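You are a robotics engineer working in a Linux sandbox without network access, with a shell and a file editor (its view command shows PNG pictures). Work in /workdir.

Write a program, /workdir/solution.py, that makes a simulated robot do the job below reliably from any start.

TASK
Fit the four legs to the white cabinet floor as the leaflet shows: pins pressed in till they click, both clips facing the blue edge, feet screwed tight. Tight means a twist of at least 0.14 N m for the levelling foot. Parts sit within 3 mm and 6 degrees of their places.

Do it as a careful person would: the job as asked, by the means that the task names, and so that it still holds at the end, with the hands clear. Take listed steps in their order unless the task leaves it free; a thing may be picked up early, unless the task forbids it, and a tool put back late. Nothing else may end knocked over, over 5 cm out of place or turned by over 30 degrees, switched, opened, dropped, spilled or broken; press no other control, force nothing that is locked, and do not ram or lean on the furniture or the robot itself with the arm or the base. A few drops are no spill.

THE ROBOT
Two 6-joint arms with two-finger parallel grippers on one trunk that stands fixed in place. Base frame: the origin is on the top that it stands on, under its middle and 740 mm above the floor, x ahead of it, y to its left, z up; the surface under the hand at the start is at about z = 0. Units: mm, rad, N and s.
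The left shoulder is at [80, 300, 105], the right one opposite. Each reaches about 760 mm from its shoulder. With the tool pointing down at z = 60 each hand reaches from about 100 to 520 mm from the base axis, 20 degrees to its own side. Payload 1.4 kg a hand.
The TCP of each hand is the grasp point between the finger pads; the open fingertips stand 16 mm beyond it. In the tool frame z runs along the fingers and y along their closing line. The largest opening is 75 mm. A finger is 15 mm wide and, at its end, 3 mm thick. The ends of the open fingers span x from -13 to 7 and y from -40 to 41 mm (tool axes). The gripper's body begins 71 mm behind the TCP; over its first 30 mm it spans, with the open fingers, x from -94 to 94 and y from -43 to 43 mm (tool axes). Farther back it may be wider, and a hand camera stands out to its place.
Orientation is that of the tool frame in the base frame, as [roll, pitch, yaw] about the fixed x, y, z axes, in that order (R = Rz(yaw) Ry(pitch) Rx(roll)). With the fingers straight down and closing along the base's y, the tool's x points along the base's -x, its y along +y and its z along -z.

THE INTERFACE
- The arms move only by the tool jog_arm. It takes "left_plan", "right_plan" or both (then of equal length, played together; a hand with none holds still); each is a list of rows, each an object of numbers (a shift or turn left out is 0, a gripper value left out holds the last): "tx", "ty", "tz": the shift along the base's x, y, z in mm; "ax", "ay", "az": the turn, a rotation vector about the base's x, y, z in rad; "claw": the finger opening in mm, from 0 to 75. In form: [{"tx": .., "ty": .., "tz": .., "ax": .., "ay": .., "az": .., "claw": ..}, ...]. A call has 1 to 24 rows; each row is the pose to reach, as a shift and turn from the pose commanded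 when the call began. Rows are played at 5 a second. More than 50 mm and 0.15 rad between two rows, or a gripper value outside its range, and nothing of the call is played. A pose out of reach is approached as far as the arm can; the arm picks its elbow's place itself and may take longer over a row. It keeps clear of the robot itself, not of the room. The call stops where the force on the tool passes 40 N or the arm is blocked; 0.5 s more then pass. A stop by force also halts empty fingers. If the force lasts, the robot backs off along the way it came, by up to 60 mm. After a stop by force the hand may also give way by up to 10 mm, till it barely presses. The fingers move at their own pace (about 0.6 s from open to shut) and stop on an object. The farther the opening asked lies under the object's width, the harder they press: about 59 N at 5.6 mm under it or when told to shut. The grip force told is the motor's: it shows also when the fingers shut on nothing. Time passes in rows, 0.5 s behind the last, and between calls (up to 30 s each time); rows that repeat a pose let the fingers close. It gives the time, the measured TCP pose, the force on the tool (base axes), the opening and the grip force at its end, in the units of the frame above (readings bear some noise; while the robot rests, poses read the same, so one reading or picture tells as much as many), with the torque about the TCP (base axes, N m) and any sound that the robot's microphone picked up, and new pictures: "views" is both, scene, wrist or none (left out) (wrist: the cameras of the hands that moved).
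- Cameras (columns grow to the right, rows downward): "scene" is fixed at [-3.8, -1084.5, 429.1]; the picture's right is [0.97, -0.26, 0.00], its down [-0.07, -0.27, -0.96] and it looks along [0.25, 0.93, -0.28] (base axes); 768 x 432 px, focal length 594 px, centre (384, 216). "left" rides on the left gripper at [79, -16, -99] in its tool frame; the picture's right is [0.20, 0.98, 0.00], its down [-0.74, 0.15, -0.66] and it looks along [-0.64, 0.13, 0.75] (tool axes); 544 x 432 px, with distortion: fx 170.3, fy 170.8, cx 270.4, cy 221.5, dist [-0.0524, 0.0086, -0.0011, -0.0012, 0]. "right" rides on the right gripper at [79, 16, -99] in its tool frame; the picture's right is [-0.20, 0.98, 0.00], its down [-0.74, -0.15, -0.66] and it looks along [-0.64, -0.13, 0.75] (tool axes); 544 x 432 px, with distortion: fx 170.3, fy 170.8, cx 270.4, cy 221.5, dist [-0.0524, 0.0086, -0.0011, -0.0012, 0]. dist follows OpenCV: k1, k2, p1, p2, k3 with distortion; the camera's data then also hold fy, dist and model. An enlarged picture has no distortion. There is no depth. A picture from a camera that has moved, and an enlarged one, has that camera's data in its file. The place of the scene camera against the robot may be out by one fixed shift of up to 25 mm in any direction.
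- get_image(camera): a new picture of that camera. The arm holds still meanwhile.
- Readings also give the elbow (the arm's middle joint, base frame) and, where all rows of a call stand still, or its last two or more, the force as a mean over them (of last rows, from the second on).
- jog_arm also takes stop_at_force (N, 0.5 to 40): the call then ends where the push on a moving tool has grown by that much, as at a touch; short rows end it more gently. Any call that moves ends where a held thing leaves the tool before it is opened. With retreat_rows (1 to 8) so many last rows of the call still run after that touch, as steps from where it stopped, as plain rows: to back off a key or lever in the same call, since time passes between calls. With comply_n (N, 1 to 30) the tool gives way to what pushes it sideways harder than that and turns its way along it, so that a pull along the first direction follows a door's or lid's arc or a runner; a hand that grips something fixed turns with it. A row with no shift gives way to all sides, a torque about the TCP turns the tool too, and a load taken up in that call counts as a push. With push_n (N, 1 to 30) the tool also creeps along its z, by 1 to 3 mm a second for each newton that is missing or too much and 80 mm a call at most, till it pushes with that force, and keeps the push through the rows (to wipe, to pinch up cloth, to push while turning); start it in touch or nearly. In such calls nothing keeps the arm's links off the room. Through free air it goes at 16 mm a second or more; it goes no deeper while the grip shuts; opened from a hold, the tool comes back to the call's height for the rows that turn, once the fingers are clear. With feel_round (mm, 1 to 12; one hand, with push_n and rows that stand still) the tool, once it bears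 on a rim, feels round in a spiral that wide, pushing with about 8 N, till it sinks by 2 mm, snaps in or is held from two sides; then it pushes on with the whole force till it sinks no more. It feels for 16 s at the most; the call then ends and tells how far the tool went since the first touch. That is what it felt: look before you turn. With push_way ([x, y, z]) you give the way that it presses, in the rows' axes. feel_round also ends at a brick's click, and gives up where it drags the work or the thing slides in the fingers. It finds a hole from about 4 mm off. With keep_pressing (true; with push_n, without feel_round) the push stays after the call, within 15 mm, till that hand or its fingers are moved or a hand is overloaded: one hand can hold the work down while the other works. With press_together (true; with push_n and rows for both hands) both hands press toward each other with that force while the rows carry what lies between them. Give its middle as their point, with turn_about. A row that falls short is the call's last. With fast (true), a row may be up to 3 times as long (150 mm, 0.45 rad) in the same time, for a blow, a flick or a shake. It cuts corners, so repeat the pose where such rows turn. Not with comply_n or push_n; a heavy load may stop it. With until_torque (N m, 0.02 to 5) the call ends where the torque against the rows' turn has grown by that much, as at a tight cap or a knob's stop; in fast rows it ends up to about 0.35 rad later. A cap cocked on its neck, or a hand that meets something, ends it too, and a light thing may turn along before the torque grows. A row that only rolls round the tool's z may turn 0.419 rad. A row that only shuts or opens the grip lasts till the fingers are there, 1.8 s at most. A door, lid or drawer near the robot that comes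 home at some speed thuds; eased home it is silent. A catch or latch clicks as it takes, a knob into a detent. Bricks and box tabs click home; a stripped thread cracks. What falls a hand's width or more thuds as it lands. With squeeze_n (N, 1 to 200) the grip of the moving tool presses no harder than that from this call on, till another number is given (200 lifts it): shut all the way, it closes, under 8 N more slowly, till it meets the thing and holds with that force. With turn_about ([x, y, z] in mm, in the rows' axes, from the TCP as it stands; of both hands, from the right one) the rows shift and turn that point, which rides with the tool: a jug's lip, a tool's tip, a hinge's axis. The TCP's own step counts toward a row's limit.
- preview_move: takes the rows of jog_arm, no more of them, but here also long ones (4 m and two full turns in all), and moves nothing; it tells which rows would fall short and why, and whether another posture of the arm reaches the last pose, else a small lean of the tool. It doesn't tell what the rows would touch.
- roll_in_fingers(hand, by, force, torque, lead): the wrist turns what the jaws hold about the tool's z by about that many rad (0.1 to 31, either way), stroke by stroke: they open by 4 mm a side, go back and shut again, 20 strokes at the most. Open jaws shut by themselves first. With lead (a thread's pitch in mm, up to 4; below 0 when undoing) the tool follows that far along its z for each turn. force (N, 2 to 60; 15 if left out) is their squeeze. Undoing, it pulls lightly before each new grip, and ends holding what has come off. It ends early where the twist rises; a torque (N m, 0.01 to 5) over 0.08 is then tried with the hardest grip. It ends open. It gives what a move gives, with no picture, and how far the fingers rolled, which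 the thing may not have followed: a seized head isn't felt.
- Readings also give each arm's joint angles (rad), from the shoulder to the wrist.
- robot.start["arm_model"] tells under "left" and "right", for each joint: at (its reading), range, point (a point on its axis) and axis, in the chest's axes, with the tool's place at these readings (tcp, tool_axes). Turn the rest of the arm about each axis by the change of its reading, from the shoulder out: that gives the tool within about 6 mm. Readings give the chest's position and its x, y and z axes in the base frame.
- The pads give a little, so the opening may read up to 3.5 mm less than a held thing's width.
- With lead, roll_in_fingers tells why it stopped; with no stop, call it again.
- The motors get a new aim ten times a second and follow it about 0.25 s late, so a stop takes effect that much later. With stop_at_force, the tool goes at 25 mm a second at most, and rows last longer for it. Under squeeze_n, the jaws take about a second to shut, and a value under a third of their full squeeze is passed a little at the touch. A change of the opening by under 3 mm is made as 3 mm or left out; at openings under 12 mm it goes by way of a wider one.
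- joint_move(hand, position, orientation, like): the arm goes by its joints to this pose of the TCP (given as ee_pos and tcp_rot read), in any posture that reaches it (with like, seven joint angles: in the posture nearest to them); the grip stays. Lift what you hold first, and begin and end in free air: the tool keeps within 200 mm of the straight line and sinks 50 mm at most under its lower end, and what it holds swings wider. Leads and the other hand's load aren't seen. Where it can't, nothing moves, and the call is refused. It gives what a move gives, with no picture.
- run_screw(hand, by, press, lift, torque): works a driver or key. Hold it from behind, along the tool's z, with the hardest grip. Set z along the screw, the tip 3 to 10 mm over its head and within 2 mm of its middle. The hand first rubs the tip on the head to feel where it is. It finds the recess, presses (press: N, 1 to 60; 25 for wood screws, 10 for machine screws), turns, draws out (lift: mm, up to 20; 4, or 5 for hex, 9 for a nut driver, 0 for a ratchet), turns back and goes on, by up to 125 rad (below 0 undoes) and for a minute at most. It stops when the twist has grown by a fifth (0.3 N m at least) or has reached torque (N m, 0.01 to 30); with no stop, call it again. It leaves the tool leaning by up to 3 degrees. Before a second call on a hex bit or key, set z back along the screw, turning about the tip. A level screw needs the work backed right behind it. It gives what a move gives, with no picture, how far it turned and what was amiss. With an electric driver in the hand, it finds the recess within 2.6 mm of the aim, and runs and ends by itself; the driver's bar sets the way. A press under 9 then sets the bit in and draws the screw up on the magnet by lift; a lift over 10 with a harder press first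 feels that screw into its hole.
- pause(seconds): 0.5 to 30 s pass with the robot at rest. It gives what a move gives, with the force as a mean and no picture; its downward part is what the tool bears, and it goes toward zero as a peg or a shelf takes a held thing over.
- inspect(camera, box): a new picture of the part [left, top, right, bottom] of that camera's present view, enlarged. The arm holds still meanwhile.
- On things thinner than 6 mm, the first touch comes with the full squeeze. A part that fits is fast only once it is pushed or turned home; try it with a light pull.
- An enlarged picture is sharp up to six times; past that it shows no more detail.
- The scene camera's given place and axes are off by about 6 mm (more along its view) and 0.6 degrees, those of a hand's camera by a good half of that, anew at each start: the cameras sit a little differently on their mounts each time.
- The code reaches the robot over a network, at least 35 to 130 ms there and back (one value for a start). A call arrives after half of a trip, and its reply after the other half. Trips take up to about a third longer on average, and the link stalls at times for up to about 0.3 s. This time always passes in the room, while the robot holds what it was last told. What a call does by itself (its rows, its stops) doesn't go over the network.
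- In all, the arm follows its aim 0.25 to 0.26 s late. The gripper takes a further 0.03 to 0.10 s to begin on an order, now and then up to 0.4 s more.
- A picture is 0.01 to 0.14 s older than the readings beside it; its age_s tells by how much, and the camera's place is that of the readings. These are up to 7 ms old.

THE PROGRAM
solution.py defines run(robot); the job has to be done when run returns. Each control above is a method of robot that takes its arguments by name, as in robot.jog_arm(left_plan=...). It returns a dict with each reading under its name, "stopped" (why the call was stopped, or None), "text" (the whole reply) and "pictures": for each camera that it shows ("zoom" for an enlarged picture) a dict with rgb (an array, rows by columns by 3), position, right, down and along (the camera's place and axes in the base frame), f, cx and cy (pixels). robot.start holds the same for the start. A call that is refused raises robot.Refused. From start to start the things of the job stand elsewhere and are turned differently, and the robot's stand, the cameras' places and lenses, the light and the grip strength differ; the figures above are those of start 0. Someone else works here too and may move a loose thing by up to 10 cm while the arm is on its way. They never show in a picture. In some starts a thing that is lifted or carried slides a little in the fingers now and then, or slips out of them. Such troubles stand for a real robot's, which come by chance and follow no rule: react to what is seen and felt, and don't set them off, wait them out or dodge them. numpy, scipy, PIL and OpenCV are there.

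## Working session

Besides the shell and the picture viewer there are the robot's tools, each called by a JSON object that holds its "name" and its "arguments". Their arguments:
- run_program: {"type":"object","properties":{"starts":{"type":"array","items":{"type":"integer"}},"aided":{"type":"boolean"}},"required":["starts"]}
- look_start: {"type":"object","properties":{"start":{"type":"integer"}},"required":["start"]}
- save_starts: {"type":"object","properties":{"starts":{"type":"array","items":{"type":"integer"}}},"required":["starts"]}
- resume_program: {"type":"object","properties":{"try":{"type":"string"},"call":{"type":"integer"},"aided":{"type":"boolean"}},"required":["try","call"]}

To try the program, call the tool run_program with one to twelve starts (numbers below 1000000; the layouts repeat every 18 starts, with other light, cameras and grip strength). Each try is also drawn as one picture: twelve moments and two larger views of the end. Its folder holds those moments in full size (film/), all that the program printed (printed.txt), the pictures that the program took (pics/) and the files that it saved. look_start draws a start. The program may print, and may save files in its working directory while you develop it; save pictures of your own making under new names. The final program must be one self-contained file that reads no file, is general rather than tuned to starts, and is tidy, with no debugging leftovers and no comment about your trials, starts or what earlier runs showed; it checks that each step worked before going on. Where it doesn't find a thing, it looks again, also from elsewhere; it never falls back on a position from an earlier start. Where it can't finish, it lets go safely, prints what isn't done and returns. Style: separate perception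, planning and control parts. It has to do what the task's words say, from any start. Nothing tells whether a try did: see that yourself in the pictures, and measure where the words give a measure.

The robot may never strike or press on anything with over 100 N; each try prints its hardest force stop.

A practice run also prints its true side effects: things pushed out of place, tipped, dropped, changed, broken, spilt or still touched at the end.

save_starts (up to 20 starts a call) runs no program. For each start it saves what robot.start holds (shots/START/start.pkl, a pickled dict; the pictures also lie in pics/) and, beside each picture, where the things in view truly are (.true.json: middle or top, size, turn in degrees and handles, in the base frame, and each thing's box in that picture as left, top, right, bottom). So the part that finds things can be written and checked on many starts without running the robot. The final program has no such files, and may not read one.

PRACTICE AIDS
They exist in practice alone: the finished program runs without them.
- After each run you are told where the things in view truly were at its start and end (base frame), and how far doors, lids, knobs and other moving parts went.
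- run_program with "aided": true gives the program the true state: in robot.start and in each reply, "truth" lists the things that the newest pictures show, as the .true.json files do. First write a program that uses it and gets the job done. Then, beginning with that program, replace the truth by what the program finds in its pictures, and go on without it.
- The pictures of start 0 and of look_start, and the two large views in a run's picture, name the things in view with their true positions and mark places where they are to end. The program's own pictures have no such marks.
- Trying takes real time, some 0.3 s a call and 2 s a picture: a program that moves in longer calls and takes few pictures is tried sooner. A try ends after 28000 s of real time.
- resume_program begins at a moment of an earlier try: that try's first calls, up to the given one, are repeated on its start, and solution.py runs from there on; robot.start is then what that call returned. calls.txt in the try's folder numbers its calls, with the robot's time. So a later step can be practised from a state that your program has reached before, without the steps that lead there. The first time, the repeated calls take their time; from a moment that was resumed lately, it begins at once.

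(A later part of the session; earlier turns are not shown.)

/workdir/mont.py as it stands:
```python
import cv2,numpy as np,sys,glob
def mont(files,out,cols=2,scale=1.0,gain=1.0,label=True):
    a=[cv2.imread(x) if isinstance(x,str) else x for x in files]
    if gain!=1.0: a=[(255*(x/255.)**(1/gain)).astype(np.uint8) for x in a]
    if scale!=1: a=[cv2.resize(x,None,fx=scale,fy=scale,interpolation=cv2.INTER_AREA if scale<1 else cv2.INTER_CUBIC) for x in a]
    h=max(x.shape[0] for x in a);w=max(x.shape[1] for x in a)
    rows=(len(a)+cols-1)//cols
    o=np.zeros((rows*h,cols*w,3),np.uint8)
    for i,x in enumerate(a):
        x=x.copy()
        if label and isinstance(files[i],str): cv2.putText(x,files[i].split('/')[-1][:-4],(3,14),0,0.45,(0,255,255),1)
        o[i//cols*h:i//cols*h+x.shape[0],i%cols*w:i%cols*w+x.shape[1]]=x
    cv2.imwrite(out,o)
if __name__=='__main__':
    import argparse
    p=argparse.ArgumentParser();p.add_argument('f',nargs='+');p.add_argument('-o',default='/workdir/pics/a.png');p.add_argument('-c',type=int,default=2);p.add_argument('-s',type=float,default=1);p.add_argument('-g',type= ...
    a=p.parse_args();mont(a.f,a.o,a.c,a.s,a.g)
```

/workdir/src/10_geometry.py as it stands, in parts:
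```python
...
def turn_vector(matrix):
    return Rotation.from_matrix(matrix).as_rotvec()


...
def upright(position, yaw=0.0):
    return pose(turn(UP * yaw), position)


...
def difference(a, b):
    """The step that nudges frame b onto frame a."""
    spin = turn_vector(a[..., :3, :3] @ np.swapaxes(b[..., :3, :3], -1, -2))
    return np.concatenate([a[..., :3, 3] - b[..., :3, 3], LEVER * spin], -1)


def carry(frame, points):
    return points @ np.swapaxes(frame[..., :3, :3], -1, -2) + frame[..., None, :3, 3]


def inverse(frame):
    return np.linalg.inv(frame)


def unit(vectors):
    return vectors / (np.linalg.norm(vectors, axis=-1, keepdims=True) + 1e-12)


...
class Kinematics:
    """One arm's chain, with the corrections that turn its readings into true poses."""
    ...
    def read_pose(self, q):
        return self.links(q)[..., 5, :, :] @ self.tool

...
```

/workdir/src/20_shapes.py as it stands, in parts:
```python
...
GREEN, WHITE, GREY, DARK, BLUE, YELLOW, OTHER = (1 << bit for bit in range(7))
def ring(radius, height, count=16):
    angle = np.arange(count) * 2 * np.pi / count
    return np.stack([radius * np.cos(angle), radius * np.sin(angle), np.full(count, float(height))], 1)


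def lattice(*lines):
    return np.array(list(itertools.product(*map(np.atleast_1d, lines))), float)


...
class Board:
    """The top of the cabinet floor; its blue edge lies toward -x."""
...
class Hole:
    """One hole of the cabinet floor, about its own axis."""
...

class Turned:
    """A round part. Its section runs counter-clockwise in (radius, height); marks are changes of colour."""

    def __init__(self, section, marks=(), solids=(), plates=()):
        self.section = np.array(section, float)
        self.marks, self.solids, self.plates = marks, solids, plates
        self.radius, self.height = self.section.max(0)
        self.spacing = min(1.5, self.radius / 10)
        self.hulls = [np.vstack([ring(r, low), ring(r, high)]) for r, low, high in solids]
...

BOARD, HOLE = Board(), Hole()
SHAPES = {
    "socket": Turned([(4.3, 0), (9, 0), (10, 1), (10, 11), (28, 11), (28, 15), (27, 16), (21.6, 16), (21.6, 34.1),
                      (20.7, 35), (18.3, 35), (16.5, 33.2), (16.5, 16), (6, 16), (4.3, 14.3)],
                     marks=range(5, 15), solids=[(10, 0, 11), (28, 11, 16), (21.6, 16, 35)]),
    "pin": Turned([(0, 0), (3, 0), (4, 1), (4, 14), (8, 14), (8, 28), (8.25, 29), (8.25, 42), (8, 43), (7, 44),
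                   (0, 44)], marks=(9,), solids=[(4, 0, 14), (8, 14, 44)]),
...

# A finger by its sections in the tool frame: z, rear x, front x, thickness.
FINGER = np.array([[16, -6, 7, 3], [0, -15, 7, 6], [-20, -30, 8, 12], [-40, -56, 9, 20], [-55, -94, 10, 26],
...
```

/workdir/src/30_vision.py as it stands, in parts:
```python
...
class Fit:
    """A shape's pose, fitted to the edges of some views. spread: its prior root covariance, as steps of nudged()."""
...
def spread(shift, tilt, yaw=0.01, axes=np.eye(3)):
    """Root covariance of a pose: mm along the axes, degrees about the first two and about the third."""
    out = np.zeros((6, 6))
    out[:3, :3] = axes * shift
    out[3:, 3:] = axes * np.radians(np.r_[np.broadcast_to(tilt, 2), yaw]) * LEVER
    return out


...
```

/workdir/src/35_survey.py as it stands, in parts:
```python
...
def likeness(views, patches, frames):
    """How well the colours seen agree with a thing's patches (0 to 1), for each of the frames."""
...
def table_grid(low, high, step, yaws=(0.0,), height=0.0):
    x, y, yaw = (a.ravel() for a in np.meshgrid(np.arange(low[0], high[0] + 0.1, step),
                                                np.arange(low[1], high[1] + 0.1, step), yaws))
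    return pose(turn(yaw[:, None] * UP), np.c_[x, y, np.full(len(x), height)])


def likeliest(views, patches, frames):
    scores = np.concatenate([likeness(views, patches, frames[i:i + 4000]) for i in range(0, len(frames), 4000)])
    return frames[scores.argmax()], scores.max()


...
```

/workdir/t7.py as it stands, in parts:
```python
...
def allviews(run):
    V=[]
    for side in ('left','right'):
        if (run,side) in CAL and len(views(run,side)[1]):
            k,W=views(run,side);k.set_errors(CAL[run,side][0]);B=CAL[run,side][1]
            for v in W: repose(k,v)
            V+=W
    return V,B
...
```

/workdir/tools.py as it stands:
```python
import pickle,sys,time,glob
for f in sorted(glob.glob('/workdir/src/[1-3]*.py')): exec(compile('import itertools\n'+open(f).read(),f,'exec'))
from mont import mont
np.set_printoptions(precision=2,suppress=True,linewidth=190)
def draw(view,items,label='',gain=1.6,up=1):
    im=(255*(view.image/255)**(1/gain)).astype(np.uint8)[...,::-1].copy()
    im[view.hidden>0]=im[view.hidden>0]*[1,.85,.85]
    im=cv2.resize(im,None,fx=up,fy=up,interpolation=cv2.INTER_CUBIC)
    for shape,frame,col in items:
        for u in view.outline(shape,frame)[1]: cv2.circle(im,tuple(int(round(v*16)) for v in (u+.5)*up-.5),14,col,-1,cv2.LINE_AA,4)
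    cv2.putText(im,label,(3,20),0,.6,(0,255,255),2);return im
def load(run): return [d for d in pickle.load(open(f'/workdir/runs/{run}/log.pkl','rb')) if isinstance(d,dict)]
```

View /workdir/pics/a.png

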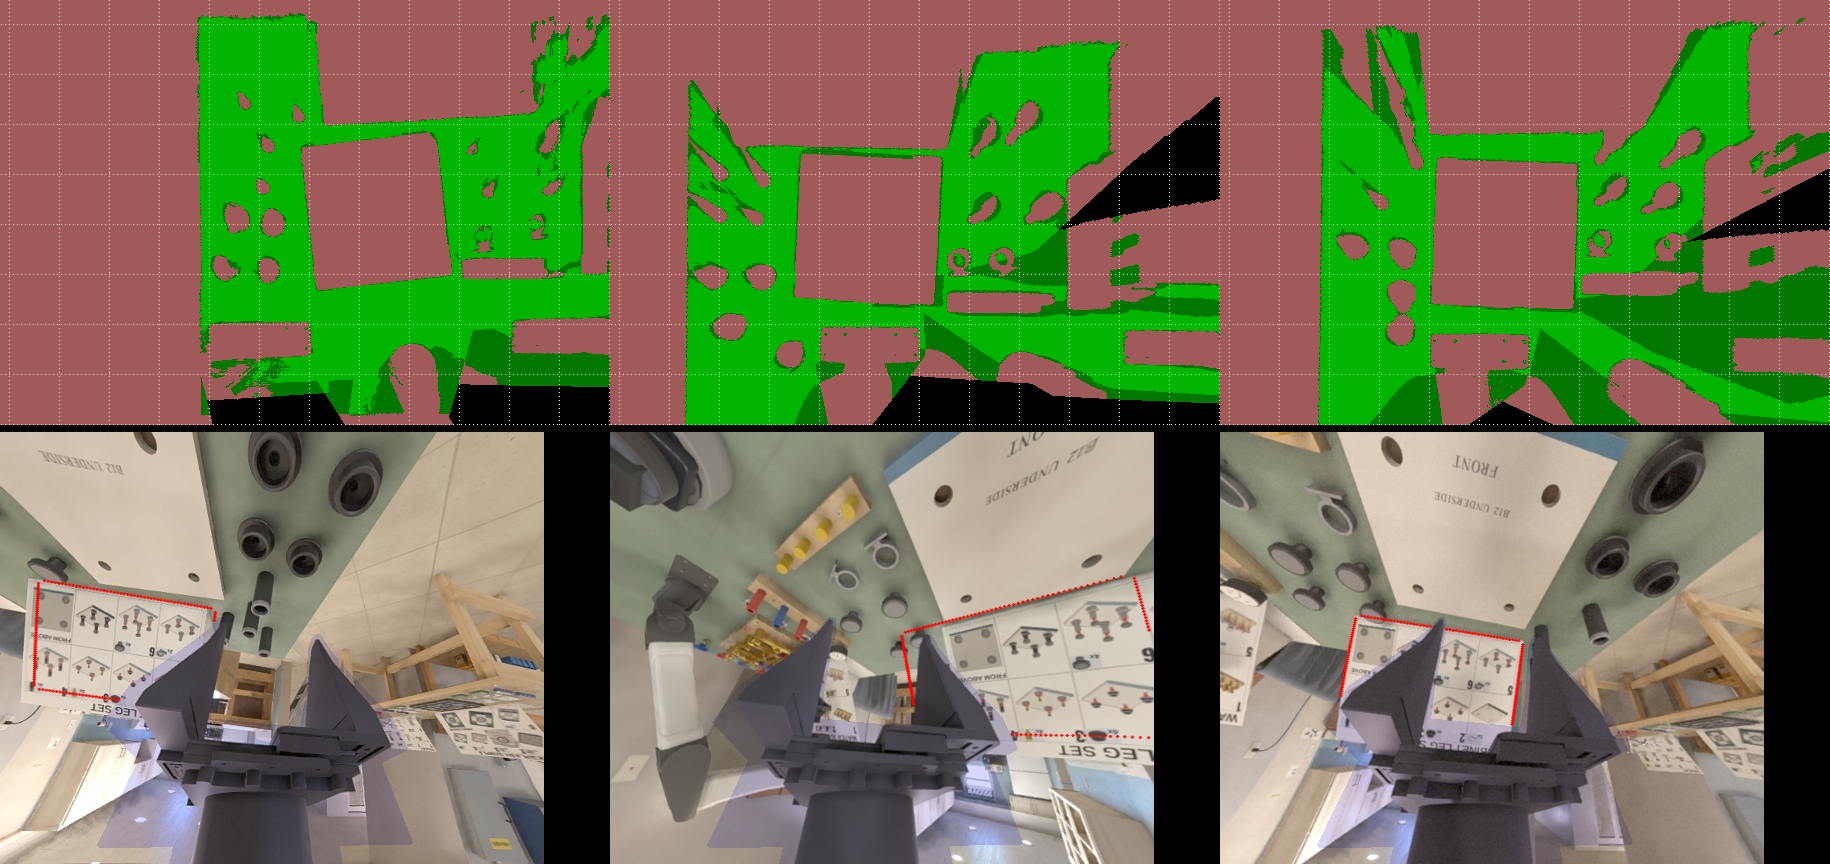

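```bash
cd /workdir; python3 - <<'E'
s=open('/workdir/src/20_shapes.py').read()
s=s.replace('''class Turned:''','''class Leaflet:
    """The sheet that leans back behind the work, about the middle of its lower edge."""

    HALF, SLOPE = 210.0, 297.0 * np.array([np.sin(0.5), 0, np.cos(0.5)])
    patches = [(lattice(0, np.linspace(-200, 200, 6), 0) + SLOPE * 0.04, WHITE),
               (lattice(0, (-202, 202), 0) + SLOPE * 0.3, WHITE),
               (lattice(-9, np.linspace(-190, 190, 6), 0), GREEN),
               (lattice((0, 25), (-220, 220), 0), GREEN | DARK)]
    hulls = [lattice(0, (-HALF, HALF), 0).repeat(2, 0) + np.outer([0, 1, 0, 1], SLOPE)]

    def contours(self, eye):
        along, side = np.linspace(0.03, 0.97, 40)[:, None], np.array([0, self.HALF, 0])
        points = np.vstack([side * (2 * along - 1), side + along * self.SLOPE, along * self.SLOPE - side])
        return (points, unit(np.repeat([side, self.SLOPE, self.SLOPE], 40, 0)),
                unit(np.repeat([-self.SLOPE, side, -side], 40, 0)))


class Turned:''').replace('BOARD, HOLE = Board(), Hole()','BOARD, HOLE, LEAFLET = Board(), Hole(), Leaflet()')
s=s.replace('''# A finger by''','''GROUND, PALE = GREEN | WHITE, GREY | WHITE
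PATCHES = {
    "socket": [(np.vstack([ring(19, 35, 6), ring(25, 16, 6), ring(0, 25, 1)]), DARK), (ring(35, 0, 10), GROUND)],
    "pin": [(lattice(0, 0, (20, 30, 40)), YELLOW), (ring(15, 40, 6), ~YELLOW & 127)],
    "tube": [(lattice(0, 0, (5, 25, 45, 60)), DARK), (ring(14, 79, 8), GREY), (ring(25, 0, 8), GROUND)],
    "clip": [(ring(18.6, 12, 10), GREY | DARK), (ring(5, 0, 3), GROUND), (ring(38, 0, 8), GROUND)],
    "foot": [(ring(15, 38.5, 6), PALE), (ring(24, 35, 8), DARK), (ring(33, 0, 8), GROUND)],
}

# A finger by''')
open('/workdir/src/20_shapes.py','w').write(s)
E
cat >> src/35_survey.py <<'E'


def find_leaflet(views, board):
    """The leaflet, which faces the floor from behind it."""
    frames = board @ table_grid((140, -240), (300, 240), 12, np.radians(np.arange(-20, 21, 4)))
    best = likeliest(views, LEAFLET.patches, frames)[0]
    frames = best @ table_grid((-12, -20), (12, 20), 4, np.radians(np.arange(-4, 5)))
    best = likeliest(views, LEAFLET.patches, frames)[0]
    return Fit(LEAFLET, views, best, spread([5, 5, 0.1], [0.01, 1], 1.5, best[:3, :3]), reaches=(4, 3, 2)).frame


def proposals(views, kind, frames, most):
    """The likeliest places of a kind of part among the frames, well apart from each other."""
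    scores = np.concatenate([likeness(views, PATCHES[kind], frames[i:i + 4000]) for i in range(0, len(frames), 4000)])
    for _ in range(most):
        best = frames[scores.argmax()]
        if scores.max() < 0.3:
            return
        yield best, scores.max()
        scores[np.linalg.norm(frames[:, :2, 3] - best[:2, 3], axis=1) < 1.7 * SHAPES[kind].radius + 8] = 0
E
cat > t8.py <<'E'
from t7 import *
import json
NM={'socket':'leg socket','pin':'locking pin','tube':'leg tube','clip':'toe kick clip','foot':'levelling foot'}
ims=[]
for run in ('020_start16','020_start17','020_start12'):
    V,B=allviews(run);t=time.time();L=find_leaflet(V,B);print(run,'leaflet',L[:3,3],np.degrees(turn_vector(L[:3,:3])),'%.1fs'%(time.time()-t))
    ims+=[draw(V[i],[(LEAFLET,L,(0,0,255))]) for i in (2,7)]
    st=pickle.load(open(f'runs/{run}/state.pkl','rb'));M=B@inverse(st['B']);TR={}
    for d in load(run):
        for x in d['truth']: TR[x['name'],tuple(x['centre'])]=x
    for kind in PATCHES:
        t=time.time();G=table_grid((0,-330),(640,780),5,height=5 if kind=='pin' else 0);tp=carry(M,np.array([k[1] for k in TR if k[0]==NM[kind]]))
        print(' ',kind,len(tp),end=': ')
        for F,sc in proposals(V,kind,G,7):
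            fs=[Fit(SHAPES[kind],V,F@upright([0,0,0],y),spread([4,4,.5],.1,15 if kind=='clip' else .01),reaches=(3,2,1.5)) for y in (np.arange(12)*np.pi/6 if kind=='clip' else [0])];f=max(fs,key=lambda f:f.count)
            print('%.2f/%.2f/%.2f d%.0f>%.1f'%(sc,likeness(V,PATCHES[kind],f.frame[None])[0],f.support,*[np.linalg.norm(tp[:,:2]-a[:2,3],axis=1).min() for a in (F,f.frame)]),end=' | ')
        print('%.1fs'%(time.time()-t))
mont(ims,'pics/a.png',3,.9)
E
python3 t8.py
```

```text
020_start16 leaflet [512.53 -38.02   0.1 ] [ 0.04 -1.12  3.36] 1.0s
  socket 4: 0.81/0.79/0.26 d493>491.7 | 0.80/0.83/0.35 d5>3.6 | 0.76/0.76/0.52 d3>1.2 | 0.70/0.71/0.55 d2>1.6 | 0.70/0.70/0.13 d170>169.7 | 0.69/0.71/0.08 d88>87.6 | 0.68/0.67/0.15 d222>222.1 | 6.3s
  pin 4: 0.86/0.84/0.58 d1>1.3 | 0.86/0.83/0.46 d4>4.0 | 0.85/0.85/0.19 d5>5.3 | 0.81/0.84/0.26 d6>4.0 | 0.77/0.76/0.27 d21>19.5 | 0.71/0.71/0.18 d21>17.9 | 0.67/0.64/0.24 d29>33.1 | 1.8s
  tube 4: 0.85/0.83/0.67 d4>1.5 | 0.84/0.88/0.63 d4>1.3 | 0.80/0.82/0.67 d1>1.5 | 0.73/0.74/0.62 d2>1.3 | 0.57/0.52/0.25 d516>515.9 | 0.54/0.52/0.11 d178>177.3 | 0.53/0.44/0.26 d278>274.5 | 3.2s
  clip 2: 0.84/0.77/0.17 d189>187.7 | 0.71/0.71/0.08 d384>382.5 | 0.71/0.65/0.20 d81>81.2 | 0.70/0.64/0.31 d16>15.0 | 0.69/0.63/0.18 d413>413.8 | 0.68/0.67/0.20 d164>162.5 | 0.68/0.72/0.21 d78>76.1 | 21.8s
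  foot 3: 0.73/0.77/0.75 d1>2.4 | 0.73/0.75/0.60 d2>1.4 | 0.68/0.67/0.67 d2>0.5 | 0.66/0.60/0.51 d76>79.1 | 0.50/0.48/0.12 d544>544.9 | 0.50/0.47/0.11 d294>290.8 | 0.49/0.48/0.09 d348>347.9 | 2.8s
020_start17 leaflet [455.66 354.95   0.01] [ 0.01  1.02 -0.89] 0.3s
  socket 4: 0.82/0.78/0.16 d768>776.8 | 0.80/0.79/0.40 d6>4.9 | 0.79/0.79/0.36 d5>4.0 | 0.78/0.80/0.32 d5>4.3 | 0.77/0.75/0.07 d120>121.2 | 0.71/0.71/0.10 d206>206.0 | 0.69/0.69/0.10 d660>660.4 | 2.1s
  pin 4: 0.89/0.85/0.71 d5>2.7 | 0.89/0.81/0.74 d3>1.5 | 0.88/0.79/0.37 d314>315.3 | 0.85/0.81/0.69 d2>2.1 | 0.85/0.81/0.66 d7>1.8 | 0.83/0.51/0.45 d341>344.4 | 0.79/0.34/0.44 d308>314.6 | 1.1s
  tube 4: 0.86/0.86/0.48 d10>3.8 | 0.83/0.83/0.64 d1>2.5 | 0.80/0.81/0.64 d3>1.6 | 0.73/0.72/0.63 d7>3.2 | 0.69/0.65/0.30 d29>21.3 | 0.68/0.59/0.22 d498>497.6 | 0.66/0.61/0.20 d647>648.0 | 1.9s
  clip 2: 0.82/0.80/0.13 d288>289.5 | 0.81/0.74/0.28 d475>475.4 | 0.81/0.79/0.40 d3>2.3 | 0.80/0.76/0.26 d501>495.9 | 0.77/0.76/0.81 d5>6.0 | 0.74/0.74/0.27 d446>442.3 | 0.73/0.53/0.44 d489>484.8 | 8.3s
  foot 4: 0.72/0.72/0.80 d6>2.0 | 0.67/0.62/0.32 d7>4.9 | 0.66/0.65/0.91 d7>2.0 | 0.63/0.63/0.15 d270>263.9 | 0.62/0.58/0.80 d0>3.4 | 0.62/0.58/0.20 d182>182.2 | 0.59/0.58/0.10 d206>207.6 | 1.5s
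020_start12 leaflet [482.15 189.21   0.07] [ 0.01 -1.18  0.74] 0.4s
  socket 4: 0.80/0.79/0.55 d2>1.5 | 0.76/0.73/0.61 d1>1.1 | 0.76/0.74/0.10 d199>200.8 | 0.74/0.71/0.57 d4>2.6 | 0.73/0.65/0.25 d657>654.3 | 0.72/0.75/0.55 d1>1.9 | 0.71/0.70/0.09 d109>109.3 | 4.3s
  pin 3: 0.88/0.85/0.65 d3>1.5 | 0.87/0.79/0.84 d55>47.8 | 0.87/0.79/0.66 d4>1.8 | 0.79/0.71/0.38 d9>2.9 | 0.67/0.55/0.15 d23>20.9 | 0.65/0.41/0.32 d297>289.8 | 0.65/0.58/0.47 d31>33.8 | 1.7s
  tube 4: 0.87/0.84/0.58 d4>2.1 | 0.85/0.86/0.37 d9>4.9 | 0.73/0.68/0.20 d28>27.0 | 0.72/0.64/0.21 d17>19.2 | 0.72/0.66/0.16 d722>709.7 | 0.66/0.67/0.48 d2>2.0 | 0.64/0.65/0.17 d686>688.2 | 1.7s
  clip 2: 0.81/0.77/0.25 d417>415.3 | 0.73/0.63/0.21 d258>255.9 | 0.73/0.73/0.04 d599>595.8 | 0.73/0.65/0.22 d182>182.6 | 0.72/0.66/0.37 d4>3.3 | 0.71/0.68/0.18 d71>73.4 | 0.71/0.71/0.16 d97>98.4 | 9.4s
  foot 3: 0.71/0.70/0.78 d6>2.2 | 0.70/0.68/0.18 d358>363.2 | 0.70/0.64/0.70 d5>1.1 | 0.69/0.72/0.81 d4>1.3 | 0.67/0.65/0.70 d100>101.8 | 0.65/0.61/0.08 d400>399.3 | 0.57/0.54/0.24 d261>257.9 | 1.7s
```

```bash
cd /workdir; python3 - <<'E'
from tools import *
for run,n in (('020_start16',16),('020_start12',12),('011_start10',10)):
    s0=pickle.load(open(f'shots/{n}/start.pkl','rb'));K={s:Kinematics(s0,s) for s in ('left','right')}
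    e=np.array([difference(K[d['side']].read_pose(d['q']),d['reading']) for d in load(run)]);print(e.mean(0),e.std(0),np.abs(e).max(0))
d=[d for d in load('011_start10') if d['tag']!='wide'][0];print({k:(v.shape if k=='rgb' else v) for k,v in d['pic'].items()})
E
sed -n 1,12p runs/018_start10/calls.txt; ls runs/018_start10/pics | head -3
```

```text
[-0.23  0.1  -0.11 -0.01  0.07  0.01] [0.33 0.15 0.2  0.24 0.24 0.16] [0.93 0.36 0.59 0.43 0.54 0.3 ]
[-0.3  -0.16 -0.24  0.11  0.17 -0.05] [0.19 0.21 0.19 0.21 0.15 0.11] [0.64 0.51 0.58 0.39 0.44 0.19]
[ 0.03 -0.01  0.14 -0.02  0.    0.04] [0.24 0.2  0.13 0.14 0.22 0.14] [0.51 0.42 0.42 0.28 0.47 0.29]
{'position': array([169.2, 496.2, 159.2]), 'right': array([-0.95,  0.3 , -0.  ]), 'down': array([0.21, 0.67, 0.71]), 'along': array([ 0.21,  0.68, -0.7 ]), 'f': 923.2, 'cx': 270.9, 'cy': 425.7, 'age_s': 0.041, 'rgb': (435, 544, 3)}
1 1.0 s jog_arm
2 2.6 s jog_arm
3 2.6 s get_image
4 5.3 s jog_arm
5 5.4 s get_image
6 9.9 s jog_arm
7 9.9 s get_image
8 12.5 s jog_arm
9 12.5 s get_image
10 14.4 s jog_arm
11 14.5 s get_image
12 16.1 s jog_arm
522_zoom.json
522_zoom.png
534_zoom.json
```

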